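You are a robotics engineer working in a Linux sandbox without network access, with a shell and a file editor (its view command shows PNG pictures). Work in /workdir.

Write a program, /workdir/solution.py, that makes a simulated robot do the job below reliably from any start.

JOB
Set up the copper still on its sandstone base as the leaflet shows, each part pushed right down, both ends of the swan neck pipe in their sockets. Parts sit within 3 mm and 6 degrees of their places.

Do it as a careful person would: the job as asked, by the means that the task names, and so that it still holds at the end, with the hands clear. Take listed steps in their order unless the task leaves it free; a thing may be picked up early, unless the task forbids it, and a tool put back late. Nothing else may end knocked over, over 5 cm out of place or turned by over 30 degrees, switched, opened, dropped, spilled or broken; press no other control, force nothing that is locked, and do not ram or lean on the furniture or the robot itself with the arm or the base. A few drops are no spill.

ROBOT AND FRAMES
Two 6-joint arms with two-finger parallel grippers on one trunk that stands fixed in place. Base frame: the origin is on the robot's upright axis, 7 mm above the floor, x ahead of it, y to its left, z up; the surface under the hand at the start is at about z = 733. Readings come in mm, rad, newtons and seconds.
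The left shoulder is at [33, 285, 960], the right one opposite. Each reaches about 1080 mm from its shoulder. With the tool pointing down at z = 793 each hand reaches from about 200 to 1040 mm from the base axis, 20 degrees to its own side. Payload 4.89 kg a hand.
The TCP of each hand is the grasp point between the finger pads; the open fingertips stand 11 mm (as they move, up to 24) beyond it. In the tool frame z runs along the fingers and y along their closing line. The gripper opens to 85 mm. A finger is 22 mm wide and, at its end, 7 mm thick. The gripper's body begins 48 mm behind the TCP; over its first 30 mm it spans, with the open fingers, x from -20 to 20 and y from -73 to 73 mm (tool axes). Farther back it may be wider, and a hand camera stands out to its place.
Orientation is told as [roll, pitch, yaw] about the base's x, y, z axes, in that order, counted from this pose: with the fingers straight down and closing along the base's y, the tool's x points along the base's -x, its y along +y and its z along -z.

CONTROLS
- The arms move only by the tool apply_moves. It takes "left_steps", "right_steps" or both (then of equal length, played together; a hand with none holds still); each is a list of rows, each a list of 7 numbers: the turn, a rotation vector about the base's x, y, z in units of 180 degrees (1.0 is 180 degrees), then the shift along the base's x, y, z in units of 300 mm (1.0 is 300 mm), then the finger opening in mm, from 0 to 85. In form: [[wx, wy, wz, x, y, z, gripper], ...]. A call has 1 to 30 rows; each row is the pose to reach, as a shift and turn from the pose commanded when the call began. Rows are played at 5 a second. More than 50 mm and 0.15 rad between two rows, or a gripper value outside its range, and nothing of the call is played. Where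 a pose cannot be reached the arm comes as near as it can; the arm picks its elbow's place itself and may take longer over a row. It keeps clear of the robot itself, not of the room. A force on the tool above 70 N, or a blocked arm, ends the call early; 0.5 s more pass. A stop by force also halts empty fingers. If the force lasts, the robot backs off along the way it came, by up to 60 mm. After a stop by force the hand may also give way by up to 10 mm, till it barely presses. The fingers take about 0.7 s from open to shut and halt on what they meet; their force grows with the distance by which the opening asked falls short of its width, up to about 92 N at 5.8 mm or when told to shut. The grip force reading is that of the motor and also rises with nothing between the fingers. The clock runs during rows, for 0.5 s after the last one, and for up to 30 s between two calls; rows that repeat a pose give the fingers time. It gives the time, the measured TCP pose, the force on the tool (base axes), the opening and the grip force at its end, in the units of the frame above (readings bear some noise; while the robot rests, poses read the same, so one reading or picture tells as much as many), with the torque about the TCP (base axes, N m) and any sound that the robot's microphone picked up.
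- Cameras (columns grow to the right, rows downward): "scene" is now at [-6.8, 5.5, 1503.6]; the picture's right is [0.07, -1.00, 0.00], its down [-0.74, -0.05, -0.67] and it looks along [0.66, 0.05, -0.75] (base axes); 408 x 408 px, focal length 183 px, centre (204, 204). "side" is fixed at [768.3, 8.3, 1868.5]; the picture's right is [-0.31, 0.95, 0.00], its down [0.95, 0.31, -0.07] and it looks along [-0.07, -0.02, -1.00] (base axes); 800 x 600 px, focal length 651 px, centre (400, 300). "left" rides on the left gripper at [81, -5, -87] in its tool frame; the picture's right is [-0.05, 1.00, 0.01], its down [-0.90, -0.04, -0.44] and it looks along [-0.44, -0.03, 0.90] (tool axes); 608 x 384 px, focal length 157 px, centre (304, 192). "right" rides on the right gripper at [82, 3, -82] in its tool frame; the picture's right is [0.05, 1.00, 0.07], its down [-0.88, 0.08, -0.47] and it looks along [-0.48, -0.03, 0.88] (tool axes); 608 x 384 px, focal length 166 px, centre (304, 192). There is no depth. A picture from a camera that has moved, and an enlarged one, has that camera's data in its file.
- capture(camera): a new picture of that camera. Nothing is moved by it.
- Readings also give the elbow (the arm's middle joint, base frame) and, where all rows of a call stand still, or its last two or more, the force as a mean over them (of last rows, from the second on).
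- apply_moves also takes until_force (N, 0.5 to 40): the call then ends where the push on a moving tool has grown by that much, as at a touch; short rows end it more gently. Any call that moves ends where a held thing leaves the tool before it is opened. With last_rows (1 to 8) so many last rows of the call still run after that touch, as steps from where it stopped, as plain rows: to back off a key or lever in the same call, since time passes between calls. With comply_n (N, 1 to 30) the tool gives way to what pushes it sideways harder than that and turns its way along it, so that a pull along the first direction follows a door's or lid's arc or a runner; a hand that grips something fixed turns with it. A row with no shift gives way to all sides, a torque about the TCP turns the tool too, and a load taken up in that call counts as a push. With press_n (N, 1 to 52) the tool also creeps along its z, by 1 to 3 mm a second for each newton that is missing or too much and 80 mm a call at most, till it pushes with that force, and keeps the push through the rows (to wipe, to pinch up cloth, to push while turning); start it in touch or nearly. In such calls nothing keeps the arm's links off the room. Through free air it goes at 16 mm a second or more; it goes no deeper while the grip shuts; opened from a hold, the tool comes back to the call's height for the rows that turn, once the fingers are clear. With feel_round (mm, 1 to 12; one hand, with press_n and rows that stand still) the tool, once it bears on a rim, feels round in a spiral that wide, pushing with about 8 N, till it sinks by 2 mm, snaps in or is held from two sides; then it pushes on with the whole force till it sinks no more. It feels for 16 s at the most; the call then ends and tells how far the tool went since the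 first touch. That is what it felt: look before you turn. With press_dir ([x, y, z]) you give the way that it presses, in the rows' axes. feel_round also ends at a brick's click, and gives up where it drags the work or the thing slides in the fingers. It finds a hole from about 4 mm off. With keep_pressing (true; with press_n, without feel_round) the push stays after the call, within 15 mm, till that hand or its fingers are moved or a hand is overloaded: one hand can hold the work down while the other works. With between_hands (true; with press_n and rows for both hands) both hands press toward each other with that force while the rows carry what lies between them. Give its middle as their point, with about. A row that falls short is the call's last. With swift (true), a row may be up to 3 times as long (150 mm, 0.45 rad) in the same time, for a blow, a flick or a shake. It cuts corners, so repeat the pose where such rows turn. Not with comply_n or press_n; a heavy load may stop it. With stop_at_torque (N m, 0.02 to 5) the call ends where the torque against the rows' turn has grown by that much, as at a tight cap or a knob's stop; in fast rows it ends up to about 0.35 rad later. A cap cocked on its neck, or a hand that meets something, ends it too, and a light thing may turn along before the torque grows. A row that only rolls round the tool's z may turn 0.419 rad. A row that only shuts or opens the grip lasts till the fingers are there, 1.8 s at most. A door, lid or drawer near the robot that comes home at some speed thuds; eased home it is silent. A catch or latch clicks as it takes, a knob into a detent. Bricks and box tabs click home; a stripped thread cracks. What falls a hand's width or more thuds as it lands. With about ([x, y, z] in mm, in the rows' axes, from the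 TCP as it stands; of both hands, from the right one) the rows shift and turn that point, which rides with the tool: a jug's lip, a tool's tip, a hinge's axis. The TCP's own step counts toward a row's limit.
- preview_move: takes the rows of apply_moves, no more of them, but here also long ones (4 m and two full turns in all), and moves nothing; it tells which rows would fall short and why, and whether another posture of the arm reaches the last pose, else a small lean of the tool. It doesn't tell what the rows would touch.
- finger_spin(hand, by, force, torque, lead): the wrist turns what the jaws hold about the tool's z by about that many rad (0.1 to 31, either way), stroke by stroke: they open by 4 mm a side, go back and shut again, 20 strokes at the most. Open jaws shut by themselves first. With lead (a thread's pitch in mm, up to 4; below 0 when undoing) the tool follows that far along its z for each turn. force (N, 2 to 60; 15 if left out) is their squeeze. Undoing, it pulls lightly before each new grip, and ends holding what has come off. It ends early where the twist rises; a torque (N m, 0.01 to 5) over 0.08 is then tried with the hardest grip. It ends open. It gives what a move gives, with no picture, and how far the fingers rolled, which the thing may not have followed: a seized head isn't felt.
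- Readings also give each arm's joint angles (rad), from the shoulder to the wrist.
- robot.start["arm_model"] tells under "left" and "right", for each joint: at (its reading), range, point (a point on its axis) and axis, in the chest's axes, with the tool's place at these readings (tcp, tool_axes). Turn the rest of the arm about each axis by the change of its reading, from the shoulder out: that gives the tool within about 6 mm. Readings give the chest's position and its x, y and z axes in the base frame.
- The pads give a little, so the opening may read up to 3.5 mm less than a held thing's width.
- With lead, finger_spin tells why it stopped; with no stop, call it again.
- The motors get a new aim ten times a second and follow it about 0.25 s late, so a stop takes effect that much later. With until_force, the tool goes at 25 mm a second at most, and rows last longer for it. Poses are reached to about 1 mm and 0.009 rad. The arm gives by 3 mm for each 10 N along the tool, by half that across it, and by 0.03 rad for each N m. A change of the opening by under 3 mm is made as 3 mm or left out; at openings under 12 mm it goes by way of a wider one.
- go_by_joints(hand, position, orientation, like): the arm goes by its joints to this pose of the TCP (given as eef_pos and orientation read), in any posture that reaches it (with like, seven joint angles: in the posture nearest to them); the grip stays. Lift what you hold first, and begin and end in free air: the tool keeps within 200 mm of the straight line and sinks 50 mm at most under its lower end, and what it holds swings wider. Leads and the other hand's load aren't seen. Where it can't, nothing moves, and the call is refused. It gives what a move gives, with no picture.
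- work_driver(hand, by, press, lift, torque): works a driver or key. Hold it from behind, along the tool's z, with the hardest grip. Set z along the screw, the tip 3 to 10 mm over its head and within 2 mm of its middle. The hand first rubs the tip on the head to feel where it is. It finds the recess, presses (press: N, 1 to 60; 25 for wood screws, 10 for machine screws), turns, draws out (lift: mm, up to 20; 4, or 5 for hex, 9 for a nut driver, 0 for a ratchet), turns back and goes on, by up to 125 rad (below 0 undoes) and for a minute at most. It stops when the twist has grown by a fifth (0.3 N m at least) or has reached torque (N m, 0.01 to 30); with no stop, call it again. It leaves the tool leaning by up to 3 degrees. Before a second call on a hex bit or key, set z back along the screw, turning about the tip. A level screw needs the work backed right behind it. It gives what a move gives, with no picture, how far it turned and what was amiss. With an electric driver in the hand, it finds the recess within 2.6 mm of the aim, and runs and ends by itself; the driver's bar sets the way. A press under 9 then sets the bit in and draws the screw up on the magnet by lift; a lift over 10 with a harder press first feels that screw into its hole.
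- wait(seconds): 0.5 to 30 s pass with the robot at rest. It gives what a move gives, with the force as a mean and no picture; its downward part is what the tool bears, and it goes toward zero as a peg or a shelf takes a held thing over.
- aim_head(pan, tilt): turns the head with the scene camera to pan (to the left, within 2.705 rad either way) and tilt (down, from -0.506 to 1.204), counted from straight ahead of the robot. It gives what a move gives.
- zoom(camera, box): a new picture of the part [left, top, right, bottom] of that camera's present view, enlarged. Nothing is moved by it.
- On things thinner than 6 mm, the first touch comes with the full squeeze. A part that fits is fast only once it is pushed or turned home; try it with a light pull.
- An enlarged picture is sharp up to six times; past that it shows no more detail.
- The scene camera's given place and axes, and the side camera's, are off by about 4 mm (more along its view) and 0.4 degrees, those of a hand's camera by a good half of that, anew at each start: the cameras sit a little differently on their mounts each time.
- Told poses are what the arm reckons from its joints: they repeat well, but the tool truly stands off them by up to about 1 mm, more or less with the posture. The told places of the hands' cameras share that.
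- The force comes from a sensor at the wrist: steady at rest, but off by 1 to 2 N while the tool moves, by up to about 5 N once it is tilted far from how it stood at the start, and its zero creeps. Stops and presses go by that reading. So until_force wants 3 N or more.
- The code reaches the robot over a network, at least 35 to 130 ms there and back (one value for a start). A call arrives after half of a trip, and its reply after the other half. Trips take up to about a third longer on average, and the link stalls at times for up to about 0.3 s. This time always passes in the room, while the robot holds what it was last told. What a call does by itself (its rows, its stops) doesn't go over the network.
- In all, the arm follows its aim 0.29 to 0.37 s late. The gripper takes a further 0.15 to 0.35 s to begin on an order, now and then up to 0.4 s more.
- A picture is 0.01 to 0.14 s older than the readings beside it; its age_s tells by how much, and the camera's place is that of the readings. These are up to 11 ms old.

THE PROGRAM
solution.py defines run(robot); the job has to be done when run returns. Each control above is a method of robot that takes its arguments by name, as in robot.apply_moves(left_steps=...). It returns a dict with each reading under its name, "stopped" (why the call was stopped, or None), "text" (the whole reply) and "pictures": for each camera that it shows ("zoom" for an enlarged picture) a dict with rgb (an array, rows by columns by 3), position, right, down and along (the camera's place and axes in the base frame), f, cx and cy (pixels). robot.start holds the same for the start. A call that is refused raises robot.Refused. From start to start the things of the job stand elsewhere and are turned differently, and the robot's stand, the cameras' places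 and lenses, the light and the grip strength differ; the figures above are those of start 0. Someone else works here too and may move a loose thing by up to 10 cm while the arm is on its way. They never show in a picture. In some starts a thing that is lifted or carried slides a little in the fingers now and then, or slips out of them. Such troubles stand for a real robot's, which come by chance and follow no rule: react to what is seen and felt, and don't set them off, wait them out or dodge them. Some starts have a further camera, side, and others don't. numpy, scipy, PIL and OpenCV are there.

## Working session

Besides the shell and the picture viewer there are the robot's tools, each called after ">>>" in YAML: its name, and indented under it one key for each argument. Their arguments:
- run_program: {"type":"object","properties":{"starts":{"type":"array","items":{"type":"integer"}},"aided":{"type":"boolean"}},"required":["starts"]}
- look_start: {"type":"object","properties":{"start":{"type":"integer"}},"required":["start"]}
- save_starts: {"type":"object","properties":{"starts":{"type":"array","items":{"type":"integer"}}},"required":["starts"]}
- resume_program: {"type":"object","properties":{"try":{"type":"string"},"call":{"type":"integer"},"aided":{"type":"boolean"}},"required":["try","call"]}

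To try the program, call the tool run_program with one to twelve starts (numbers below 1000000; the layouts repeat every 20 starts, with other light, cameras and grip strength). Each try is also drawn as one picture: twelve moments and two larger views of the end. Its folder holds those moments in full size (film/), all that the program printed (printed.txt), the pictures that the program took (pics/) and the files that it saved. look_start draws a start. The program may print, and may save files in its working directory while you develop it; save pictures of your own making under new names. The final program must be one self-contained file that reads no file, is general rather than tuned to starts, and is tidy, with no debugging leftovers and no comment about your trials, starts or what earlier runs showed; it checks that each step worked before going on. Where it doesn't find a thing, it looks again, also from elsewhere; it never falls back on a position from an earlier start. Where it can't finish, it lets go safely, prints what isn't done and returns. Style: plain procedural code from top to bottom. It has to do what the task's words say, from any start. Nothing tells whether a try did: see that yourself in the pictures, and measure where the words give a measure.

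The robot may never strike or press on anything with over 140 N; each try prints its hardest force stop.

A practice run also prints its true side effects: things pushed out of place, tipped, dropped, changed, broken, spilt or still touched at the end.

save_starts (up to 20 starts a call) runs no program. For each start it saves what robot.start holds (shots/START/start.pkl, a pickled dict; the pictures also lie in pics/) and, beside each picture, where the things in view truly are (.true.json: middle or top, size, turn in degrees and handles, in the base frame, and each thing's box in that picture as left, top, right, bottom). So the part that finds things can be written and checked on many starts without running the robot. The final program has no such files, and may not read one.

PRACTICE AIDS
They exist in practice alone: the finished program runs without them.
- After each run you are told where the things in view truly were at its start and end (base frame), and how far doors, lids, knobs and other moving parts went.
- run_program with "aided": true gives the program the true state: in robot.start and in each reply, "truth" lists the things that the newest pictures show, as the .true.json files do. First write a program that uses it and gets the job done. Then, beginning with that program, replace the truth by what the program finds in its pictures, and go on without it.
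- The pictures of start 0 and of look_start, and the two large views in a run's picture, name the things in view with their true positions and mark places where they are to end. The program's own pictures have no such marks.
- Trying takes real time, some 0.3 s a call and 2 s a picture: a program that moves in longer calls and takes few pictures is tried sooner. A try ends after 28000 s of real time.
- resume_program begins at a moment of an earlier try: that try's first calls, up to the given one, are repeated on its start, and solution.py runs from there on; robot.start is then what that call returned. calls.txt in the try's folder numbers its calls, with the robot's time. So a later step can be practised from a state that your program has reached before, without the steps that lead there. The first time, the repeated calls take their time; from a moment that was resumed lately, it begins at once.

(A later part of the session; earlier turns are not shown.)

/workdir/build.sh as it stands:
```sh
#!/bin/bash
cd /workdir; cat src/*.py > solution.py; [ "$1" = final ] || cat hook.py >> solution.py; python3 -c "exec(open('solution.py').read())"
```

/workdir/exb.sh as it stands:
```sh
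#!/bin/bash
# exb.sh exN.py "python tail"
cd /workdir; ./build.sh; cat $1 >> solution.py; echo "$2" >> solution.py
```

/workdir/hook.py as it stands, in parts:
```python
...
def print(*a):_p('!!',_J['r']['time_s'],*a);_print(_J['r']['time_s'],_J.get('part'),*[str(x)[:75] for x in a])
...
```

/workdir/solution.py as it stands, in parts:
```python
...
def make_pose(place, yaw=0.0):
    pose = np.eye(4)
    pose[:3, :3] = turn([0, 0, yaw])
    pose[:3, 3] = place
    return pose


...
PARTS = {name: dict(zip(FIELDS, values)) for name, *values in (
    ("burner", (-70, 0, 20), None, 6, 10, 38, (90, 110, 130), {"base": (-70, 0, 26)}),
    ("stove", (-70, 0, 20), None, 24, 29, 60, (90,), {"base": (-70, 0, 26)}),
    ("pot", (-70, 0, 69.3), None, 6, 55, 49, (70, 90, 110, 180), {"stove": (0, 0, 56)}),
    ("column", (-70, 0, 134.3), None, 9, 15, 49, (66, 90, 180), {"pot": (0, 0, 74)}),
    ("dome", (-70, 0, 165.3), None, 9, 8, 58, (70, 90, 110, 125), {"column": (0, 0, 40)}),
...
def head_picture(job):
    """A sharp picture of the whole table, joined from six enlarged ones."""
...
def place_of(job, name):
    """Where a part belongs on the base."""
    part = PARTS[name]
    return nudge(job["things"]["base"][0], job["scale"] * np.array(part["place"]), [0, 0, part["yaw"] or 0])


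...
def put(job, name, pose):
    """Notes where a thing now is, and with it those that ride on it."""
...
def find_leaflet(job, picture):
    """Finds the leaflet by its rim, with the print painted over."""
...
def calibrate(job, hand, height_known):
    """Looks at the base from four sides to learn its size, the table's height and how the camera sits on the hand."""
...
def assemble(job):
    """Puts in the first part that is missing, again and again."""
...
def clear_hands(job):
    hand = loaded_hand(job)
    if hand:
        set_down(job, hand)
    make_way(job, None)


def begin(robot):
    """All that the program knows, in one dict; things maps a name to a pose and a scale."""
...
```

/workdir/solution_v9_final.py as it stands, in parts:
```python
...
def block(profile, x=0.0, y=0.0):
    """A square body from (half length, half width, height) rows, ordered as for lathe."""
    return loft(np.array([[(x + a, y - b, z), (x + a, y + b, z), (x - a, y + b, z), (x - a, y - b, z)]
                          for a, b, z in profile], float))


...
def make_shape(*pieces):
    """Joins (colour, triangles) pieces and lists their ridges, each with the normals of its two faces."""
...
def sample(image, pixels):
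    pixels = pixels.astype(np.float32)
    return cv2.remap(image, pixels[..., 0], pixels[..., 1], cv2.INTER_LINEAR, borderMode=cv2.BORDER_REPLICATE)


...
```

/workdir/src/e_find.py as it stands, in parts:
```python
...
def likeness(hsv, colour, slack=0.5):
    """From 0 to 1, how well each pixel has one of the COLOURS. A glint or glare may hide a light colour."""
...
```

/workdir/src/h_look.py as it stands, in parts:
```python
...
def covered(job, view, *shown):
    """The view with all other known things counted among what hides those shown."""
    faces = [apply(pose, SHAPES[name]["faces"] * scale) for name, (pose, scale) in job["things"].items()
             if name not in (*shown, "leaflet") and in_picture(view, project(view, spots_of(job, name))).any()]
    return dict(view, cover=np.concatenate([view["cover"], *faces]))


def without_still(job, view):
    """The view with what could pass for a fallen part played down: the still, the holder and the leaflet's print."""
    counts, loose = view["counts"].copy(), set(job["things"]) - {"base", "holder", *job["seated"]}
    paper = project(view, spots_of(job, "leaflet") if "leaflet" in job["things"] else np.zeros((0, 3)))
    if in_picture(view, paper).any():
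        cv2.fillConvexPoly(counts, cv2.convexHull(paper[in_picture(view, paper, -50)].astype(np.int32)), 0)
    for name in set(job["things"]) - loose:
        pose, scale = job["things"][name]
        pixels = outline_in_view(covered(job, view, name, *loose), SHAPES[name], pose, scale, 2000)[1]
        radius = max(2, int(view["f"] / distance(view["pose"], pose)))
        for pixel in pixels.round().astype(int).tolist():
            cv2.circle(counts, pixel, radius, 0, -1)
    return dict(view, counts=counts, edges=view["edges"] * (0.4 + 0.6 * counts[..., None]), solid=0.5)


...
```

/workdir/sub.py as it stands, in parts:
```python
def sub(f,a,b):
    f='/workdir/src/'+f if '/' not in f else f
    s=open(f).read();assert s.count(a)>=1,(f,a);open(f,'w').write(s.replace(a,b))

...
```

```bash
cd /workdir && cat src/g_move.py
```

```text
# ---------------------------------------------------------------- moving

def note(job, reply):
    """Takes over the readings of a reply."""
    for name, hand in job["hands"].items():
        about = Rotation.from_euler("xyz", reply[name + "_orientation"]).as_rotvec()
        hand["tool"] = nudge(np.eye(4), reply[name + "_eef_pos"], about) @ tool_pose([0, 0, 0], 0)
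        hand["width"], hand["force"] = reply[name + "_width"], reply[name + "_force"]


def play(job, hand, poses, **options):
    """Plays poses as rows, counted from the hand's aim (the pose last commanded). Tells why it stopped, if it did."""
    for first in range(0, len(poses), 22):
        start, batch = hand["aim"], poses[first:first + 22]
        rows = [[*turn_between(start, pose) / np.pi, *(pose - start)[:3, 3] / 300, hand["opening"]] for pose in batch]
        reply = job["robot"].apply_moves(**{hand["name"] + "_steps": np.array(rows).tolist()}, **options)
        note(job, reply)
        hand["aim"] = batch[-1]
        if reply["stopped"]:
            return reply["stopped"]
    return None


def go(job, hand, poses):
    """Moves through free air and checks that the hand got there."""
    stopped = play(job, hand, poses)
    error = np.linalg.inv(hand["aim"]) @ hand["tool"]
    off = np.linalg.norm(error[:3, 3])
    share = 1.0 if stopped or off > 2 else 0.4
    hand["aim"] = nudge(hand["aim"], share * error[:3, 3], share * turn_between(np.eye(4), error))
    if stopped:
        raise RuntimeError(stopped)
    if off > 10 or np.linalg.norm(turn_between(np.eye(4), error)) > 0.1:
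        hand["failed"].append(poses[-1])
        raise RuntimeError(f"the {hand['name']} hand fell short")


def travel(job, hand, goal):
    go(job, hand, route(job, hand, goal))


def ease(job, hand, goal, step=12):
    go(job, hand, line(hand["aim"], goal, step))


def come_down(job, hand, goal):
    """Goes to a pose in a tight place, from straight above."""
    way = route(job, hand, goal)
    go(job, hand, way + line(way[-1], goal, 22))


def lower(job, hand, height, force, step):
    """Goes straight down until the TCP is at height or meets that force. Tells whether it met it."""
    stopped = play(job, hand, line(hand["aim"], at_height(hand["aim"], height), step), until_force=force)
    if stopped:
        hand["aim"] = at_height(hand["aim"], hand["tool"][2, 3])
    return bool(stopped)


def feel_in(job, hand):
    """Has a part that bears on a rim feel round for its way in."""
    play(job, hand, [hand["aim"]] * 2, press_n=10, press_dir=[0, 0, -1], feel_round=5)
    hand["aim"] = hand["tool"]


def set_fingers(job, hand, opening):
    hand["opening"] = opening
    play(job, hand, [hand["aim"]] * 3)


def park(job, hand):
    """Takes a hand out of the other's way and out of the head's view."""
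    goal = tool_pose([440, 560 * hand["side"], 1120], 0)
    if distance(hand["aim"], goal) > 10:
        travel(job, hand, goal)


def make_way(job, hand):
    for other in job["hands"].values():
        if other is not hand:
            park(job, other)
```

```bash
cd /workdir && cat > ex13.py <<'EOF'

def _run(robot):
    robot.start['pictures']={n:robot.capture(camera=n)['pictures'][n] for n in('left','right','scene')}
    job=begin(robot);s=.94;tb=793-59*s
    job.update(table=tb,scale=s);job['things']['base']=(make_pose([674,2,tb],np.radians(-5)),s)
    for n in list(PARTS)[:7]:job['things'][n]=(place_of(job,n),s);job['seated'].add(n);job['fallen'].add(n)
    put(job,'holder',make_pose([786,-217,tb],np.radians(-99)))
    find_leaflet(job,head_picture(job))
    for k,h in enumerate(job['hands'].values()):calibrate(job,h,k>0)
    s=job['scale']
    for n in list(PARTS)[:7]:job['things'][n]=(place_of(job,n),s)
    job['fallen'].add('cooler');job['attempts']['cooler']=1
    try:assemble(job)
    finally:clear_hands(job);print(len(job['seated']))
EOF
./exb.sh ex13.py ""; tail -3 solution.py
```

```text
    try:assemble(job)
    finally:clear_hands(job);print(len(job['seated']))
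```

>>> resume_program:
  try: "055_start224"
  call: 198
  aided: true

```text
start 224: the program crashed; ended at 363 s after 35 calls; force stops 0; side effects: none; picture: runs/056_start224/film.png
truly, at the start (base frame, mm): sandstone still base middle [674.0, 2.0, 793.0], turned -5.0 degrees; brass spirit burner middle [858.0, 279.0, 756.0], turned -122.0 degrees; iron stove drum middle [631.0, 324.0, 764.0], turned 5.0 degrees; copper still pot middle [535.0, 289.0, 772.0], turned 57.0 degrees; brass herb column middle [760.0, 249.0, 756.0], turned -160.0 degrees; copper onion dome middle [716.0, -174.0, 765.0], turned -1.0 degrees; blue scent flask middle [524.0, -291.0, 766.0], turned 146.0 degrees; iron ring bracket middle [962.0, -128.0, 749.0], turned 50.0 degrees; copper cooler drum middle [639.0, -241.0, 779.0], turned 119.0 degrees; copper swan neck pipe middle [786.0, -217.0, 796.0], turned -99.0 degrees; pipe holder middle [786.0, -217.0, 774.0], turned -99.0 degrees
truly, at the end (base frame, mm): sandstone still base middle [674.0, 2.0, 793.0], turned -5.0 degrees; brass spirit burner middle [608.0, 8.0, 775.0], turned -143.0 degrees; iron stove drum middle [609.0, 7.0, 783.0], turned -19.0 degrees; copper still pot middle [609.0, 8.0, 837.0], turned 25.0 degrees; brass herb column middle [609.0, 9.0, 882.0], turned -175.0 degrees; copper onion dome middle [609.0, 8.0, 920.0], turned 11.0 degrees; blue scent flask middle [744.0, -4.0, 785.0], turned -149.0 degrees; iron ring bracket middle [745.0, 11.0, 831.0], turned -5.0 degrees; copper cooler drum middle [747.0, -194.0, 769.0], turned 94.0 degrees; copper swan neck pipe middle [786.0, -217.0, 796.0], turned -99.0 degrees; pipe holder middle [786.0, -217.0, 774.0], turned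 -99.0 degrees
cpu 5
Traceback (most recent call last):
  File "solution.py", line 1777, in run
    _run(robot)
    ~~~~^^^^^^^
  File "solution.py", line 1789, in _run
    for k,h in enumerate(job['hands'].values()):calibrate(job,h,k>0)
                                                ~~~~~~~~~^^^^^^^^^^^
  File "solution.py", line 1032, in calibrate
    raise RuntimeError(f"the {hand['name']} camera's views of the base don't agree")
RuntimeError: the left camera's views of the base don't agree
```

```bash
cd /workdir && cat >> ex13.py <<'EOF'
_adjust=adjust
def adjust(job,hand,views,k):return _adjust(job,hand,[covered(job,v,'base') for v in views],k)
EOF
./exb.sh ex13.py ""
```

```text
(no output)
```

>>> resume_program:
  try: "055_start224"
  call: 198
  aided: true

```text
start 224: the program ran to its end; ended at 493 s after 102 calls; force stops 0; side effects: none; picture: runs/057_start224/film.png
truly, at the start (base frame, mm): sandstone still base middle [674.0, 2.0, 793.0], turned -5.0 degrees; brass spirit burner middle [858.0, 279.0, 756.0], turned -122.0 degrees; iron stove drum middle [631.0, 324.0, 764.0], turned 5.0 degrees; copper still pot middle [535.0, 289.0, 772.0], turned 57.0 degrees; brass herb column middle [760.0, 249.0, 756.0], turned -160.0 degrees; copper onion dome middle [716.0, -174.0, 765.0], turned -1.0 degrees; blue scent flask middle [524.0, -291.0, 766.0], turned 146.0 degrees; iron ring bracket middle [962.0, -128.0, 749.0], turned 50.0 degrees; copper cooler drum middle [639.0, -241.0, 779.0], turned 119.0 degrees; copper swan neck pipe middle [786.0, -217.0, 796.0], turned -99.0 degrees; pipe holder middle [786.0, -217.0, 774.0], turned -99.0 degrees
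truly, at the end (base frame, mm): sandstone still base middle [674.0, 2.0, 793.0], turned -5.0 degrees; iron stove drum middle [609.0, 7.0, 783.0], turned -19.0 degrees; copper still pot middle [609.0, 8.0, 837.0], turned 25.0 degrees; brass herb column middle [609.0, 9.0, 882.0], turned -175.0 degrees; copper onion dome middle [609.0, 8.0, 920.0], turned 11.0 degrees; blue scent flask middle [744.0, -4.0, 785.0], turned -149.0 degrees; iron ring bracket middle [745.0, 11.0, 831.0], turned -5.0 degrees; copper cooler drum middle [744.0, -4.0, 857.0], turned 105.0 degrees; copper swan neck pipe middle [677.0, 1.0, 932.0], turned -6.0 degrees
492.4 pipe 9
ENDS stov 0.9/0 pot 1.2/0 colu 2.1/0 dome 1.4/0 flas 0.8/0 brac 0.4/2 cool 0.3/2 pipe 1.2/2
cpu 46
```

```bash
cd /workdir && cat src/a_head.py src/b_mesh.py src/c_shapes.py src/d_fit.py
```

```text
"""Sets up the copper still in the order of its leaflet.

Every thing has a small mesh (mm, at scale 1). Its outline is searched for in the pictures and then
fitted to their edges. Poses are 4 x 4 matrices in the base frame.
"""
import cv2
import numpy as np
from scipy.spatial import cKDTree
from scipy.spatial.transform import Rotation


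# ---------------------------------------------------------------- poses

def make_pose(place, yaw=0.0):
    pose = np.eye(4)
    pose[:3, :3] = turn([0, 0, yaw])
    pose[:3, 3] = place
    return pose


def turn(vector):
    return Rotation.from_rotvec(vector).as_matrix()


def turn_between(a, b):
    return Rotation.from_matrix(b[:3, :3] @ a[:3, :3].T).as_rotvec()


def apply(pose, points):
    return np.asarray(points, float) @ pose[:3, :3].T + pose[:3, 3]


def yaw_of(pose):
    """Heading of a thing or of a tool that points down; both have their y to the left at zero."""
    return np.arctan2(-pose[0, 1], pose[1, 1])


def tilt_of(pose):
    return np.arccos(np.clip(pose[2, 2], -1, 1))


def wrap(angle):
    return (angle + np.pi) % (2 * np.pi) - np.pi


def unit(vectors):
    return vectors / (np.linalg.norm(vectors, axis=-1, keepdims=True) + 1e-12)


def nudge(pose, shift=(0, 0, 0), about=(0, 0, 0)):
    """The pose shifted along and turned about its own axes."""
    change = make_pose(shift)
    change[:3, :3] = turn(about)
    return pose @ change


def raised(pose, height):
    return make_pose([0, 0, height]) @ pose


def at_height(pose, height):
    return raised(pose, height - pose[2, 3])


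def distance(a, b):
    return np.linalg.norm(a[:3, 3] - b[:3, 3])


def sideways(a, b):
    return np.linalg.norm(a[:2, 3] - b[:2, 3])


def alike(a, b):
    return sideways(a, b) < 15 and np.linalg.norm(turn_between(a, b)) < 0.3


def tool_pose(place, yaw):
    """The tool pointing straight down."""
    return make_pose(place, yaw) @ np.diag([-1.0, 1.0, -1.0, 1.0])


# ---------------------------------------------------------------- shapes

def loft(rings):
    """Triangles that join a row of closed rings of points."""
    a, d = rings[:-1], rings[1:]
    b, c = np.roll(a, -1, axis=1), np.roll(d, -1, axis=1)
    return np.concatenate([np.stack([a, b, c], 2), np.stack([a, c, d], 2)]).reshape(-1, 3, 3)


def lathe(profile, x=0.0, y=0.0, sides=36):
    """A round body from (radius, height) pairs: out along the foot, up the outside, down the inside."""
    a = np.arange(sides) * 2 * np.pi / sides
    return loft(np.array([np.c_[x + r * np.cos(a), y + r * np.sin(a), np.full(sides, z)] for r, z in profile]))


def block(profile, x=0.0, y=0.0):
    """A square body from (half length, half width, height) rows, ordered as for lathe."""
    return loft(np.array([[(x + a, y - b, z), (x + a, y + b, z), (x - a, y + b, z), (x - a, y - b, z)]
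                          for a, b, z in profile], float))


def box(x, y, half_x, half_y, low, high):
    return block([(0, 0, low), (half_x, half_y, low), (half_x, half_y, high), (0, 0, high)], x, y)


def tube(path, radius, sides=16):
    """A closed tube along (x, z) points."""
    path = np.insert(np.array(path, float), 1, 0, axis=1)
    runs = unit(np.diff(path, axis=0))
    ways = unit(np.r_[runs[:1], runs] + np.r_[runs, runs[-1:]])
    a = np.arange(sides)[:, None] * 2 * np.pi / sides
    rings = [p + radius * (np.cos(a) * [0, 1, 0] + np.sin(a) * np.cross(w, [0, 1, 0])) for p, w in zip(path, ways)]
    return loft(np.array([path[0] + 0 * a] + rings + [path[-1] + 0 * a]))


def scatter(faces, weights, count):
    """Points spread over the triangles by their weights, and the triangle of each."""
    total = np.cumsum(weights)
    index = np.searchsorted(total, (np.arange(count) + 0.5) * total[-1] / count)
    return np.einsum("nc,nck->nk", np.random.default_rng(0).dirichlet([1, 1, 1], count), faces[index]), index


def make_shape(*pieces):
    """Joins (colour, triangles) pieces and lists their ridges, each with the normals of its two faces."""
    faces, colours, ends, normals = [], [], [], []
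    for colour, triangles in pieces:
        cross = np.cross(triangles[:, 1] - triangles[:, 0], triangles[:, 2] - triangles[:, 0])
        real = np.linalg.norm(cross, axis=1) > 1e-6
        faces.append(triangles[real])
        colours += [colour] * int(real.sum())
        seen = {}
        for corners, normal in zip(triangles[real].round(6).tolist(), unit(cross[real])):
            for a, b in zip(corners, corners[1:] + corners[:1]):
                other = seen.pop((*b, *a), None)
                if other is None:
                    seen[(*a, *b)] = normal
                elif np.cross(normal, other) @ unit(np.subtract(b, a)) > 0.004:
                    ends.append((a, b))
                    normals.append((normal, other))
    faces, normals = np.concatenate(faces), np.array(normals)
    areas = np.linalg.norm(np.cross(faces[:, 1] - faces[:, 0], faces[:, 2] - faces[:, 0]), axis=1) / 2
    return {"faces": faces, "colours": np.array(colours), "ends": np.array(ends), "normals": normals,
            "sharp": (normals[:, 0] * normals[:, 1]).sum(1) < 0.73,
            "spots": scatter(faces, areas, int(min(areas.sum() / 14, 5000)))[0]}


def ring(inner, outer, low, high, x=0.0, y=0.0):
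    return lathe([(inner, low), (outer, low), (outer, high), (inner, high), (inner, low)], x, y)


def bend(x, z, radius, start, end):
    return [(x + radius * np.cos(a), z + radius * np.sin(a)) for a in np.radians(np.linspace(start, end, 6))]


SHAPES = {
    "base": make_shape(
        ("stone", box(0, 0, 135, 74.8, 0, 18.4)),
        ("brass", ring(20.8, 25.3, 20, 26, x=-70)),
        ("brass", ring(22.8, 25.2, 20, 26, x=75)),
        ("iron", block([(0, 0, 20), (8.8, 8.8, 20), (8.8, 8.8, 87.7), (5.8, 5.8, 87.7), (5.8, 5.8, 118),
                        (0, 0, 118)], 75, 48))),
    "burner": make_shape(
        ("brass", lathe([(0, 1), (19, 1), (19, 22.2), (7, 27), (6, 33.2), (3, 33.2), (3, 40.2), (0, 40.2)]))),
    "stove": make_shape(("iron", lathe([(27.3, 0.3), (29.8, 0.3), (29.8, 56.2), (28, 56.2), (27.3, 0.3)]))),
    "pot": make_shape(
        ("copper", lathe([(0, 0), (26.3, 0), (26.3, 6), (30.5, 6), (33, 8), (37.5, 14), (41, 22), (42, 27),
                          (40.7, 33), (37.2, 40), (30.5, 47), (24.5, 52.2), (24.5, 73.8), (22.2, 73.8),
                          (22.2, 8), (0, 8)]))),
    "column": make_shape(
        ("brass", lathe([(0, 0), (20.6, 0), (20.6, 9), (24.6, 9), (24.6, 39.9), (22.4, 39.9), (21.5, 12),
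                          (18, 3), (0, 3)]))),
    "dome": make_shape(
        ("copper", lathe([(0, 0), (20.6, 0), (20.6, 9), (25.3, 9), (27.3, 13), (28.5, 17), (29.1, 21), (29, 25),
                          (28.3, 29), (26.1, 33), (22.6, 37), (16.5, 41), (8.8, 46), (8.5, 58.1), (6.7, 58.1),
                          (5.3, 46), (0, 46)]))),
    "flask": make_shape(
        ("blue", lathe([(0, 1), (21, 1), (21, 36.3), (11, 48), (11, 60.2), (7.8, 60.2), (7.8, 4), (0, 4)]))),
    "bracket": make_shape(
        ("iron", ring(18.8, 27.1, 0, 7.1, x=-48)),
        ("iron", block([(6.5, 6.5, 0), (10.9, 10.9, 0), (10.9, 10.9, 23.6), (6.5, 6.5, 23.6), (6.5, 6.5, 0)])),
        ("iron", box(-16.5, 0, 5.6, 7, 0, 7.1))),
    "cooler": make_shape(
        ("copper", lathe([(0, 0), (18, 0), (18, 10.3), (26, 10.3), (26, 72), (23, 75), (8.5, 75), (8.5, 87),
                          (6.7, 87), (5.3, 75), (0, 75)]))),
    "pipe": make_shape(
        ("brown", tube([(-26.5, 86), (26.9, 79.2)], 8)),
        ("copper", tube([(-72.5, 52)] + bend(-61.2, 79, 11.3, 180, 82.7) + bend(61.2, 63.4, 11.3, 82.7, 0)
                        + [(72.5, 0)], 4.4))),
    "holder": make_shape(
        ("wood", box(0, 0, 95, 30, 0, 12)),
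        ("wood", box(-72.5, 0, 13.5, 13.5, 12, 78)),
        ("wood", box(72.5, 0, 13.5, 13.5, 12, 26))),
    "leaflet": make_shape(
        ("paper", block([(0, 0, 0), (212, 97, 0), (212, 1, 269), (0, 0, 269)]) @ [[1, 0, 0], [0, 1, 0], [0, -0.2, 1]])),
}


# The parts in the leaflet's order. Each has its place on the base, its yaw against the base (None if it is round),
# how deep it goes in, how high over its foot the fingertips end, its width there, the tilts (degrees) at which
# it may lie when it has fallen over, and the mouths that take it (each a thing and a point of that).
FIELDS = ("place", "yaw", "depth", "tips", "width", "tilts", "mouths")
PARTS = {name: dict(zip(FIELDS, values)) for name, *values in (
    ("burner", (-70, 0, 20), None, 6, 10, 38, (90, 110, 130), {"base": (-70, 0, 26)}),
    ("stove", (-70, 0, 20), None, 24, 29, 60, (90,), {"base": (-70, 0, 26)}),
    ("pot", (-70, 0, 69.3), None, 6, 55, 49, (70, 90, 110, 180), {"stove": (0, 0, 56)}),
    ("column", (-70, 0, 134.3), None, 9, 15, 49, (66, 90, 180), {"pot": (0, 0, 74)}),
    ("dome", (-70, 0, 165.3), None, 9, 8, 58, (70, 90, 110, 125), {"column": (0, 0, 40)}),
    ("flask", (75, 0, 20), None, 6, 17, 42, (90,), {"base": (75, 0, 26)}),
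    ("bracket", (75, 48, 88), np.pi / 2, 30, 4, 22, (195,), {"base": (75, 48, 118)}),
    ("cooler", (75, 0, 84.4), None, 10, 43, 52, (90,), {"bracket": (-48, 0, 7)}),
    ("pipe", (2.5, 0, 160), 0.0, 12, 65, 16, (87, -87), {"dome": (0, 0, 58), "cooler": (0, 0, 87)}),
)}

# The bracket sags away from its post and takes the pipe along, so the upper parts are left this far toward the post.
TOWARD_POST = {"pot": 0.4, "column": 0.7, "dome": 1.0, "cooler": 0.8, "pipe": 1.2}

# ---------------------------------------------------------------- outlines and their fit to edges

def project(view, points):
    local = (points - view["pose"][:3, 3]) @ view["pose"][:3, :3]
    return view["centre"] + view["f"] * local[..., :2] / np.maximum(local[..., 2:], 1.0)


def in_picture(view, pixels, margin=2):
    return ((pixels > margin) & (pixels < np.array(view["rgb"].shape[1::-1]) - 1 - margin)).all(-1)


def sample(image, pixels):
    pixels = pixels.astype(np.float32)
    return cv2.remap(image, pixels[..., 0], pixels[..., 1], cv2.INTER_LINEAR, borderMode=cv2.BORDER_REPLICATE)


def hidden(points, faces, eye, slack=1.5):
    """Which points lie more than slack behind one of the triangles, as seen from eye."""
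    corners = faces - eye
    corners = corners[np.linalg.det(corners) < -1e-3]
    rays = (points - eye).astype(np.float32)
    mix = np.linalg.inv(corners).astype(np.float32)
    a, b, c = (mix[:, :, k] @ rays.T for k in range(3))
    behind = a + b + c > 1 + slack / np.linalg.norm(rays, axis=1)
    return (behind & (a > 0) & (b > 0) & (c > 0)).any(0)


def outline(shape, eye, count):
    """Evenly spread points, with their directions, on the edges that show from eye (in the shape's frame)."""
    ends = shape["ends"]
    facing = np.einsum("efk,ek->ef", shape["normals"], eye - ends[:, 0]) > 0
    ends = ends[(facing[:, 0] != facing[:, 1]) | (facing[:, 0] & shape["sharp"])]
    lengths = np.linalg.norm(unit(ends[:, 1] - eye) - unit(ends[:, 0] - eye), axis=1)
    total = np.cumsum(lengths)
    marks = (np.arange(count) + 0.5) * total[-1] / count
    index = np.searchsorted(total, marks)
    runs = ends[index, 1] - ends[index, 0]
    points = ends[index, 1] - runs * ((total[index] - marks) / lengths[index])[:, None]
    shown = ~hidden(points, shape["faces"], eye)
    return points[shown], unit(runs[shown])


def outline_in_view(view, shape, pose, scale, count):
    """The outline's points in the base frame, their pixels and their normals in the picture."""
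    eye = view["pose"][:3, 3]
    points, ways = outline(shape, apply(np.linalg.inv(pose), eye) / scale, count)
    points, ways = apply(pose, points * scale), ways @ pose[:3, :3].T
    pixels = project(view, points)
    across = unit(project(view, points + 0.1 * ways) - pixels)[:, ::-1] * [1, -1]
    shown = in_picture(view, pixels) & ~hidden(points, view["cover"], eye)
    return points[shown], pixels[shown], across[shown]


def nearest_edges(view, pixels, across, reach):
    """For each pixel, the offset along its normal to the likeliest edge within reach, and that edge's strength."""
    steps = np.arange(-np.ceil(2.5 * reach) - 2, np.ceil(2.5 * reach) + 2.1, 0.5)
    lines = pixels[:, None] + steps[:, None] * across[:, None]
    along = (across[:, ::-1] * [1, -1])[:, None]
    profile = np.mean([sample(view["smooth"], lines + k * along) for k in (-1.5, 0, 1.5)], axis=0)
    slope = np.linalg.norm(profile[:, 2:] - profile[:, :-2], axis=2)
    before, here, after = slope[:, :-2], slope[:, 1:-1], slope[:, 2:]
    offsets = steps[2:-2] + 0.25 * (after - before) / np.maximum(2 * here - before - after, 1e-6)
    peaks = here * ((here >= before) & (here > after) & (here > view["grain"]))
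    best = (np.arange(len(pixels)), np.argmax(peaks ** 0.7 * np.exp(-0.5 * (offsets / reach) ** 2), axis=1))
    return np.where(peaks[best] > 0, offsets[best], 0), peaks[best]


def edge_equations(view, shape, pose, scale, reach_mm, count):
    """Outline points, how their offsets (mm) grow with their motion, the offsets, and weights."""
    points, pixels, across = outline_in_view(view, shape, pose, scale, count)
    if len(points) < 10:
        return np.zeros((0, 3)), np.zeros((0, 3)), np.zeros(0), np.zeros(0)
    local = (points - view["pose"][:3, 3]) @ view["pose"][:3, :3]
    pixel_mm = local[:, 2] / view["f"]
    reach = np.clip(reach_mm / np.median(pixel_mm), 1.0, 16.0)
    offsets, strength = nearest_edges(view, pixels, across, reach)
    gradient = np.c_[across, -(across * local[:, :2]).sum(1) / local[:, 2]] @ view["pose"][:3, :3].T
    weights = strength / (strength + view["grain"]) / (1 + (offsets / reach) ** 2) ** 2 / (reach * pixel_mm) ** 2
    return points, gradient, offsets * pixel_mm, weights


def motion_rows(pose, points, gradient):
    """How the offsets change as the points shift along, turn about and grow from the axes of pose."""
    points, gradient = apply(np.linalg.inv(pose), points), gradient @ pose[:3, :3]
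    return np.c_[gradient, np.cross(points, gradient), (points * gradient).sum(1)]


def fit(views, shape, pose, scale, freedom, reach_mm, frame=None):
    """Draws a pose and scale onto the nearest edges of the views, and shifts each view as far as its play allows.

    freedom tells how far they may be off: along and about the axes of frame (else the shape's own), and in scale.
    """
    frame = pose if frame is None else frame
    in_frame = np.linalg.inv(frame) @ pose
    stiffness = 1 / (np.r_[freedom, np.repeat([view["play"] for view in views], 3)] + 1e-6) ** 2
    gone = np.zeros(len(stiffness))
    for reach in list(np.geomspace(max(reach_mm, 0.6), 0.5, 7)) + [0.4]:
        matrix, pull = np.diag(stiffness), -stiffness * gone
        for view, own in zip(views, np.eye(len(views))):
            points, gradient, offsets, weights = edge_equations(view, shape, frame @ in_frame, scale, reach, 300)
            rows = np.c_[motion_rows(frame, points, gradient), np.kron(own, -gradient)]
            matrix += rows.T @ (rows * weights[:, None])
            pull += rows.T @ (weights * offsets)
        step = np.linalg.solve(matrix, pull)
        gone += step
        frame, scale = nudge(frame, step[:3], step[3:6]), scale * (1 + step[6])
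        for view, shift in zip(views, step[7:].reshape(-1, 3)):
            view["pose"] = make_pose(shift) @ view["pose"]
    return frame @ in_frame, scale
```

```bash
cd /workdir && cat src/e_find.py src/f_room.py
```

```text
# ---------------------------------------------------------------- finding things in a picture

# Hue (degrees), saturation, and brightness as a share of the table's: each from, to.
COLOURS = {
    "stone": (5, 44, 0.33, 0.70, 0.85, 99), "wood": (12, 44, 0.33, 0.74, 0.45, 2.2),
    "paper": (-40, 100, -1, 0.38, 1.05, 99), "copper": (-10, 33, 0.57, 2, 0.15, 99),
    "brass": (28, 72, 0.50, 2, 0.20, 99), "blue": (203, 245, 0.44, 2, 0.15, 2.5),
    "iron": (-99, 999, -1, 2, -1, 0.42), "brown": (-10, 45, 0.20, 2, 0.15, 1.15),
}

# How far a pose may be off, as fit takes it.
STANDING = (20, 20, 0, 0, 0, 0.3, 0.003)
ANY_SIZE = (30, 30, 0, 0, 0, 0.3, 0.05)
CLOSE_UP = (2, 2, 0, 0, 0, 0.03, 0.01)
IN_SEAT = (3, 3, 0.3, 0.02, 0.02, 0.03, 0)
IN_HAND = (8, 0.5, 8, 0, 0.2, 0.003, 0)
FIRM_IN_HAND = (0.05, 0.5, 0.05, 0.0005, 0.0005, 0.003, 0)
ASKEW_IN_HAND = (8, 1, 8, 0.05, 0.2, 0.04, 0)
HEAD_ASKEW = (20, 20, 8, 0.004, 0.004, 0.007, 0)
SHIFTED = (5, 5, 0, 0, 0, 0, 0)
ANY_POSE = (20, 20, 20, 0.1, 0.1, 0.1, 0)

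# Matches that need no second thought, that count in a search, that count where the thing was if it shows nowhere
# else, and that confirm a pose already known.
SURE, LIKELY, DIM, FAINT = 0.8, 0.6, 0.4, 0.33
SIZES = (0.93, 1.0, 1.07)
SPINS = np.radians(range(0, 360, 15))


def make_view(picture):
    """A picture with its camera's pose and the maps that searches and fits work on."""
    pose = make_pose(picture["position"])
    pose[:3, :3] = Rotation.from_matrix(np.c_[picture["right"], picture["down"], picture["along"]]).as_matrix()
    smooth = cv2.GaussianBlur(picture["rgb"].astype(np.float32), (0, 0), 0.7)
    gx, gy = cv2.Sobel(smooth, -1, 1, 0) / 8, cv2.Sobel(smooth, -1, 0, 1) / 8
    xx, yy, xy = (gx * gx).sum(2), (gy * gy).sum(2), (gx * gy).sum(2)
    grain = max(1.5, 1.5 * float(np.sqrt(np.median(xx + yy))))
    hue, saturation, value = cv2.split(cv2.cvtColor(smooth, cv2.COLOR_RGB2HSV))
    least = grain * np.clip(0.7 + value / 30, 0, 2.5)
    edges = np.dstack([xx - yy, 2 * xy]) / (xx + yy + least ** 2)[..., None]
    table = ((abs(hue - 160) < 85) | (saturation < 0.15)) & (value > 50)
    light = min(np.median(value[table]), 150) if table.mean() > 0.05 else 90
    hsv = np.dstack([(hue + 60) % 360 - 60, saturation, value / light, value])
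    return {"rgb": picture["rgb"], "pose": pose, "f": picture["f"], "smooth": smooth, "grain": grain,
            "centre": np.array([picture["cx"], picture["cy"]]) - 0.5, "edges": edges, "hsv": hsv,
            "table": table.astype(np.float32), "counts": np.ones(table.shape, np.float32),
            "cover": np.zeros((0, 3, 3)), "partners": [], "play": 0, "solid": 0}


def colour_gains(picture):
    """Gains for red, green and blue that undo a camera's cast as far as it takes the table out of its usual colours."""
    view = make_view(picture)
    pixels = view["smooth"][(view["table"] > 0) & (abs(view["hsv"][..., 0] - 160) < 85)]
    if len(pixels) < 0.1 * view["table"].size:
        return np.ones(3)
    shares = np.median(pixels, axis=0) / np.median(pixels[:, 1])
    return np.clip(shares, [0.72, 1, 0.85], [0.86, 1, 1.06]) / shares


def balanced(picture, gains):
    return dict(picture, rgb=np.minimum(picture["rgb"] * gains + 0.5, 255).astype(np.uint8))


def likeness(hsv, colour, slack=0.5):
    """From 0 to 1, how well each pixel has one of the COLOURS. A glint or glare may hide a light colour."""
    hsv, exposure = hsv[..., :3], hsv[..., 3]
    low, high = np.array(COLOURS[colour], np.float32).reshape(3, 2).T
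    like = np.clip(slack + np.minimum(hsv - low, high - hsv) / np.float32([8, 0.1, 0.15]), 0, 1).prod(-1)
    glint = (colour in ("copper", "brass")) & (hsv[..., 2] > 1.6) & (hsv[..., 0] < 75)
    glare = (colour == "stone") & (exposure > 230)
    return np.maximum(like, np.maximum(0.6 * glint, 0.4 * slack * glare), dtype=np.float32)


def extent(shape):
    """The middle of a shape and half its size along its axes."""
    low, high = shape["faces"].min((0, 1)), shape["faces"].max((0, 1))
    return (low + high) / 2, (high - low) / 2


def agreement(edges, pixels, across):
    """From -1 to 1, how well the picture's edges at these pixels lie at right angles to across."""
    found = sample(edges, pixels)
    return found[..., 0] * (across[:, 0] ** 2 - across[:, 1] ** 2) + found[..., 1] * 2 * across.prod(1)


def match(view, shape, pose, scale):
    """From 0 to 1, how well the picture shows this shape at this pose, by its edges and its colours."""
    _, pixels, across = outline_in_view(view, shape, pose, scale, 300)
    if len(pixels) < 25:
        return 0.0
    near = pixels + np.array([-1, 0, 1])[:, None, None] * across
    counts = sample(view["counts"], near)[1]
    edges = np.clip((agreement(view["edges"], near, across).max(0) - 0.25) / 0.45, 0, 1) @ counts
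    edges /= (0.1 + 0.9 * counts).sum()
    eye, faces = view["pose"][:3, 3], apply(pose, shape["faces"] * scale)
    spots, index = scatter(faces, np.maximum(-np.linalg.det(faces - eye), 0), 150)
    pixels = project(view, spots)
    shown = in_picture(view, pixels) & ~hidden(spots, np.r_[faces, view["cover"]], eye)
    if not shown.any():
        return 0.0
    hsv = view["hsv"][tuple(pixels[shown, ::-1].round().astype(int).T)]
    wanted = shape["colours"][index][shown]
    share = sum(likeness(hsv[wanted == colour], colour, 1.5).sum() for colour in set(wanted)) / len(wanted)
    return float(edges * min(1.0, 0.35 + share))


def bare_share(view, shape, pose, scale):
    """How much of a shape's outline is in the picture and hidden by nothing else."""
    whole = outline(shape, apply(np.linalg.inv(pose), view["pose"][:3, 3]) / scale, 160)[0]
    return len(outline_in_view(view, shape, pose, scale, 160)[0]) / len(whole)


def best_of(findings):
    return max(findings, key=lambda finding: finding[0], default=(0.0, None, None))


def likelier(known, rival):
    return rival if rival[0] > max(known[0] + 0.05, LIKELY) else known


def discounted(view, shape, finding):
    """A finding that counts for less where much of the shape is out of sight."""
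    score, pose, scale = finding
    return (score * min(1, 0.3 + bare_share(view, shape, pose, scale)), pose, scale) if score else finding


def track(view, shape, pose, scale, freedom, reach_mm, frame=None):
    """Fits a pose that is nearly right to a view and its partners. Gives a finding: match, pose and scale."""
    views = [dict(each) for each in (view, *view["partners"])]
    pose, scale = fit(views, shape, pose, scale, freedom, reach_mm, frame)
    return np.mean([match(each, shape, pose, scale) for each in views]), pose, scale


def search(view, shape, poses, scale, span, step, freedom, tool=None):
    """Tries the poses, shifted by up to span over the table or between a tool's fingers, and fits the best few."""
    marks = np.arange(-np.ceil(span / step), np.ceil(span / step) + 1) * step
    axes = np.eye(3)[:2] if tool is None else tool[:3, [0, 2]].T
    shifts = np.stack(np.meshgrid(marks, marks), -1).reshape(-1, 2) @ axes
    depth = max(apply(np.linalg.inv(view["pose"]) @ poses[0], extent(shape)[0] * scale)[2], 50)
    edges = cv2.GaussianBlur(view["edges"], (0, 0), max(0.6 * step * view["f"] / depth, 0.5))
    tried = []
    for pose in poses:
        points, _, across = outline_in_view(view, shape, pose, scale, 160)
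        if len(points) >= 15:
            pixels = project(view, points + shifts[:, None])
            scores = (agreement(edges, pixels, across) * in_picture(view, pixels)).sum(1) / (len(points) + 20)
            if view["solid"]:
                inside = apply(pose, shape["spots"][::len(shape["spots"]) // 40] * scale) + shifts[:, None]
                scores -= view["solid"] * sample(view["table"], project(view, inside)).mean(1)
            tried.append((-scores.max(), len(tried), make_pose(shifts[scores.argmax()]) @ pose))
    return best_of(track(view, shape, pose, scale, freedom, step, tool) for _, _, pose in sorted(tried)[:6])


def colour_spots(view, shape, pose, scale, span, count):
    """The likeliest places, by its colour, of the middle of a shape that is shifted from pose by up to span."""
    middle, half = apply(pose, extent(shape)[0] * scale), extent(shape)[1] * scale
    radius = np.sqrt(np.prod(np.sort(half)[1:]))
    step = max(min(radius / 6, half.min() / 2), 3.0)
    marks = np.arange(-span - 2 * radius, span + 2 * radius, step)
    places = middle + np.stack(np.meshgrid(marks, marks, [0.0]), -1)[:, :, 0]
    pixels = project(view, places)
    free = np.ones(view["rgb"].shape[:2], np.uint8)
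    higher = view["cover"][..., 2].max(1) > apply(pose, shape["faces"] * scale)[..., 2].min()
    for corners in np.clip(project(view, view["cover"][higher]), -9999, 9999).astype(np.int32):
        cv2.fillConvexPoly(free, corners, 0)
    patch = sample(likeness(view["hsv"], shape["colours"][0]) * free, pixels) * in_picture(view, pixels)
    table = sample(view["table"], pixels) * in_picture(view, pixels)
    if half.min() < 0.2 * radius:
        # So thin a thing shows only as a streak, with the table or a known thing on both sides.
        table = np.maximum(table, 1 - sample(free, pixels))
        patch *= cv2.morphologyEx(table, cv2.MORPH_CLOSE, np.ones((int(5 * half.min() / step),) * 2))
    patch = cv2.GaussianBlur(patch, (0, 0), 0.8 * radius / step) * (radius / step) ** 2 / 4
    xx, yy, xy = (cv2.Sobel(patch, -1, *order) for order in ((2, 0), (0, 2), (1, 1)))
    blob = -(xx + yy) / 2 - np.hypot((xx - yy) / 2, xy)
    peaks = (blob == cv2.dilate(blob, np.ones((7, 7)))) & (blob > 0.03)
    peaks &= np.linalg.norm(places - middle, axis=-1) <= span
    on_table = cv2.GaussianBlur(table, (0, 0), 1.5 * radius / step)
    return places[peaks][np.argsort(-(blob * (0.02 + on_table ** 2))[peaks])[:count]]


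def find(view, shape, poses, scale, span, freedom, count=8, taken=(), stray=0.7):
    """Looks for a shape in any of these poses, with its middle within span of the first one's and off those taken."""
    middle, half = (scale * value for value in extent(shape))
    best = best_of([])
    for spot in colour_spots(view, shape, poses[0], scale, span, count):
        there = [make_pose((spot - apply(pose, middle)) * [1, 1, 0]) @ pose for pose in poses]
        found = search(view, shape, there, scale, stray * half.max(), half.max() / 16, freedom)
        if found[0] > best[0] and all(np.linalg.norm(apply(found[1], middle) - other) > 30 for other in taken):
            best = best_of([best, discounted(view, shape, found)])
        if best[0] > SURE:
            break
    return best


# ---------------------------------------------------------------- reach and room

def finger_reach(opening):
    """How far the fingertips stand beyond the TCP."""
    return 24.5 - 13.5 * (max(opening, 0) / 85) ** 2.4


def shoulder_of(hand):
    return np.array([60.0, 420.0 * hand["side"], 960.0])


def posture(hand, tool):
    """At a tool pose: how far the arm is stretched, its wrist's roll, and balls (x, y, z, radius) along its links."""
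    shoulder, flange = shoulder_of(hand), apply(tool, [0, 0, -242])
    x, y, _ = flange - shoulder
    heading = np.arctan2(y, x) + hand["side"] * np.arcsin(134 / max(np.hypot(x, y), 134))
    left = np.array([-np.sin(heading), np.cos(heading), 0.0])
    outward, link = hand["side"] * left, unit(np.cross(tool[:3, 2], left))
    wrist = flange - 100 * link + 127 * outward
    stretch, way = np.linalg.norm(wrist - shoulder), unit(wrist - shoulder)
    along = min((425 ** 2 - 392 ** 2 + stretch ** 2) / (2 * stretch), 425)
    elbow = shoulder + along * way + np.sqrt(425 ** 2 - along ** 2) * np.cross(way, left)
    links = [(shoulder - 138 * outward, elbow - 138 * outward, 62, 7), (elbow, wrist, 50, 9),
             (wrist + 30 * outward, wrist - 127 * outward, 45, 5), (flange - 130 * link, flange, 43, 5)]
    balls = np.concatenate([np.linspace([*a, radius], [*b, radius], count) for a, b, radius, count in links])
    return stretch, np.arctan2(-link @ tool[:3, 1], -link @ tool[:3, 0]), balls


def strain(hand, tool):
    """Zero where the arm is at ease at a tool pose, growing toward its limits, and infinite past them."""
    stretch, roll, _ = posture(hand, tool)
    if not 190 < stretch < 808 or abs(roll) > 2.93:
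        return np.inf
    return (max(stretch - 750, 280 - stretch, 0) / 45) ** 2 + (max(abs(roll) - 2.3, 0) / 0.6) ** 2


def robot_balls(hand, tool, opening):
    """Balls that fill the fingers, the gripper, its camera and the arm."""
    tip, pad, knuckle = finger_reach(opening), opening / 2, 19 + 0.42 * opening
    finger = np.array([(x, pad + 4, tip - z, 4.5) for x in (-7, 0, 7) for z in (4.5, 13, 22)]
                      + [(0, pad + 7, tip - 33, 11), (0, pad + 12, tip - 47, 16), (0, knuckle, -58, 20),
                         (0, knuckle, -80, 21), (0, 14, -70, 22)])
    body = [(0, 0, -110, 45), (0, 0, -150, 45), (0, 0, -195, 45), (86, 0, -98, 33), (58, 0, -120, 28)]
    balls = np.r_[finger, finger * [1, -1, 1, 1], body]
    return np.r_[np.c_[apply(tool, balls[:, :3]), balls[:, 3]], posture(hand, tool)[2]]


def spots_of(job, name):
    pose, scale = job["things"][name]
    return apply(pose, SHAPES[name]["spots"] * scale)


def obstacles(job, without):
    return cKDTree(np.concatenate([np.zeros((1, 3))] + [spots_of(job, n) for n in job["things"] if n != without]))


def gaps(job, room, balls):
    """The room between each ball and the nearest obstacle or the table."""
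    nearest = room.query(balls[:, :3], distance_upper_bound=140)[0]
    return np.minimum(nearest, balls[:, 2] - job["table"]) - balls[:, 3]


def crowding(job, room, hand, tool, opening):
    """Near zero where the arm can come straight down to a tool pose with room to spare, infinite where it can't."""
    balls = robot_balls(hand, tool, opening)
    free = np.min([gaps(job, room, balls + [0, 0, height, 0]) for height in (0, 25, 60)], axis=0)
    if (free < 0.15 * balls[:, 3] - job["leeway"]).any():
        return np.inf
    return (np.exp(-free / (3 + 0.3 * balls[:, 3])) * np.minimum(balls[:, 3] / 5, 4)).sum()


def clear_height(job, room, hand, tool):
    """The lowest height of the TCP, from that of the tool pose up, at which the arm and its load are well clear."""
    balls = robot_balls(hand, tool, max(hand["width"], hand["opening"]))
    if hand["holds"]:
        load = apply(tool @ hand["load"], SHAPES[hand["holds"]]["spots"][::10] * job["scale"])
        balls = np.r_[balls, np.c_[load, np.full(len(load), 3)]]
    for lift in range(300, -1, -15):
        if gaps(job, room, balls + [0, 0, lift, 0]).min() < 26:
            return tool[2, 3] + lift + 15
    return tool[2, 3]


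def line(start, goal, step=45, spin=0.0, timing=1.0):
    """Poses that lead straight from start to goal. Of the turn, spin is made about the upright; timing delays it."""
    rest = turn_between(start, make_pose([0, 0, 0], -spin) @ goal)
    fine = np.linspace(0, 1, 400)
    gone, turned = (fine, fine ** timing) if timing >= 1 else (fine ** (1 / timing), fine)
    rows = np.cumsum(np.maximum(np.diff(gone, prepend=0) * (distance(start, goal) + 1e-6) / step,
                                np.diff(turned, prepend=0) * (abs(spin) + np.linalg.norm(rest)) / 0.14))
    poses = []
    for mark in np.linspace(0, rows[-1], int(np.ceil(rows[-1])) + 1)[1:]:
        share = np.interp(mark, rows, turned)
        pose = make_pose(start[:3, 3] + np.interp(mark, rows, gone) * (goal - start)[:3, 3], share * spin)
        pose[:3, :3] = pose[:3, :3] @ turn(share * rest) @ start[:3, :3]
        poses.append(pose)
    return poses


def route(job, hand, goal):
    """Poses that lead over all obstacles to goal, or as low over it as is clear, turning as the wrist allows."""
    start = hand["aim"]
    spin = wrap(yaw_of(goal) - yaw_of(start))
    spin += 2 * np.pi * round((posture(hand, goal)[1] - posture(hand, start)[1] - spin) / (2 * np.pi))
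    upright = tool_pose((start + goal)[:3, 3] / 2, yaw_of(start) + spin / 2)
    ways = [line(start, goal, 45, spin, timing) for timing in (1, 4, 0.25)]
    ways.append(line(start, upright, 45, spin / 2) + line(upright, goal, 45, spin / 2))
    way = [start] + min(ways, key=lambda poses: max(790, *(posture(hand, pose)[0] for pose in poses)))
    room = obstacles(job, hand["holds"])
    heights = np.array([clear_height(job, room, hand, pose) for pose in way])
    end = at_height(goal, heights[-1])
    heights = np.max([heights, np.r_[heights[1:], 0], np.r_[0, heights[:-1]]], axis=0)
    heights = np.minimum(np.maximum.accumulate(heights), np.maximum.accumulate(heights[::-1])[::-1])
    corners = [start] + [at_height(pose, height) for pose, height in zip(way, heights)] + [end]
    return [pose for a, b in zip(corners, corners[1:]) if not np.allclose(a, b) for pose in line(a, b, 49)] or [end]
```

```bash
cd /workdir && cat t40.py && rm -rf src_v10a && cp -r src src_v10a && python3 - <<'EOF'
from sub import *
sub('e_find.py','''    """Tries the poses, shifted by up to span over the table or between a tool's fingers, and fits the best few."""
''','''    """Tries the poses, shifted by up to span over the table or between a tool's fingers, and fits the best few.

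    In a wary view, it counts against a pose if the table shows where the shape would be.
    """
''')
sub('e_find.py','''    tried = []
    for pose in poses:
''','''    table = view["table"] * (1 - likeness(view["hsv"], shape["colours"][0])) if view["wary"] else None
    tried = []
    for pose in poses:
''')
sub('e_find.py','''            if view["solid"]:''','''            if view["wary"]:''')
sub('e_find.py','''view["solid"] * sample(view["table"], project''','''0.5 * sample(table, project''')
sub('e_find.py','''"solid": 0}''','''"wary": False}''')
sub('h_look.py','''solid=0.5)''','''wary=True)''')
sub('c_shapes.py','''    "leaflet": make_shape(
        ("paper", block([(0, 0, 0), (212, 97, 0), (212, 1, 269), (0, 0, 269)]) @ [[1, 0, 0], [0, 1, 0], [0, -0.2, 1]])),
''','''    "leaflet": make_shape(
        ("paper", block([(0, 0, 0), (212, 97, 0), (212, 1, 269), (0, 0, 269)]) @ LEANING_BACK)),
''')
sub('c_shapes.py','''SHAPES = {
''','''LEANING_BACK = np.array([[1, 0, 0], [0, 1, 0], [0, -0.2, 1]])
SHAPES = {
''')
EOF
(OMP_NUM_THREADS=1 timeout 560 python3 t40.py src > /tmp/t40_new.txt 2>&1 &) ; OMP_NUM_THREADS=1 timeout 560 python3 t40.py src_v10a > /tmp/t40_old.txt 2>&1; sleep 5; tail -1 /tmp/t40_new.txt /tmp/t40_old.txt 2>/dev/null; nproc
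```

```text
import sys,glob
from lg import *
from multiprocessing import Pool
import dev
for f in sorted(glob.glob(f'/workdir/{sys.argv[1]}/*.py')):exec(compile(open(f).read(),f,'exec'),globals())
cv2.setNumThreads(1)
C=pickle.load(open('/tmp/fallen.pkl','rb'))
def one(k):
    r,i,n,e,T=C[k];job=J(e);job['seated']=set(job['seated']);job['empty']=[];job['things'].pop(n,None);P=e['pose']
    pic=dict(rgb=e['rgb'],position=P[:3,3],right=P[:3,0],down=P[:3,1],along=P[:3,2],f=e['f'],cx=e['centre'][0]+.5,cy=e['centre'][1]+.5)
    t=time.process_time()
    if e['tag']=='head':job['head']=make_view(pic);v=head_view(job,pic)
    else:v=dict(make_view(pic),tool=e['tool'],cover=apply(e['tool'],finger_faces(e['width'])))
    ok=refind(job,v,n,750);res='none'
    if ok:
        d=np.linalg.norm(middle_of(job,n)-apply(T,extent(SHAPES[n])[0]*job['scale']));a=np.degrees(np.arccos(np.clip(job['things'][n][0][:3,2]@T[:3,2],-1,1)))
        res='ok' if d<12 and a<20 else 'near' if d<35 else 'false'
    return k,n,e['tag'][:4],res,time.process_time()-t
R=Pool(2).map(one,range(len(C)),1)
from collections import Counter
print(sys.argv[1],sorted(Counter((r[2],r[3]) for r in R).items()),'cpu %.1f'%np.mean([r[4] for r in R]));print([r[:4] for r in R if r[3]!='ok'])
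2
```

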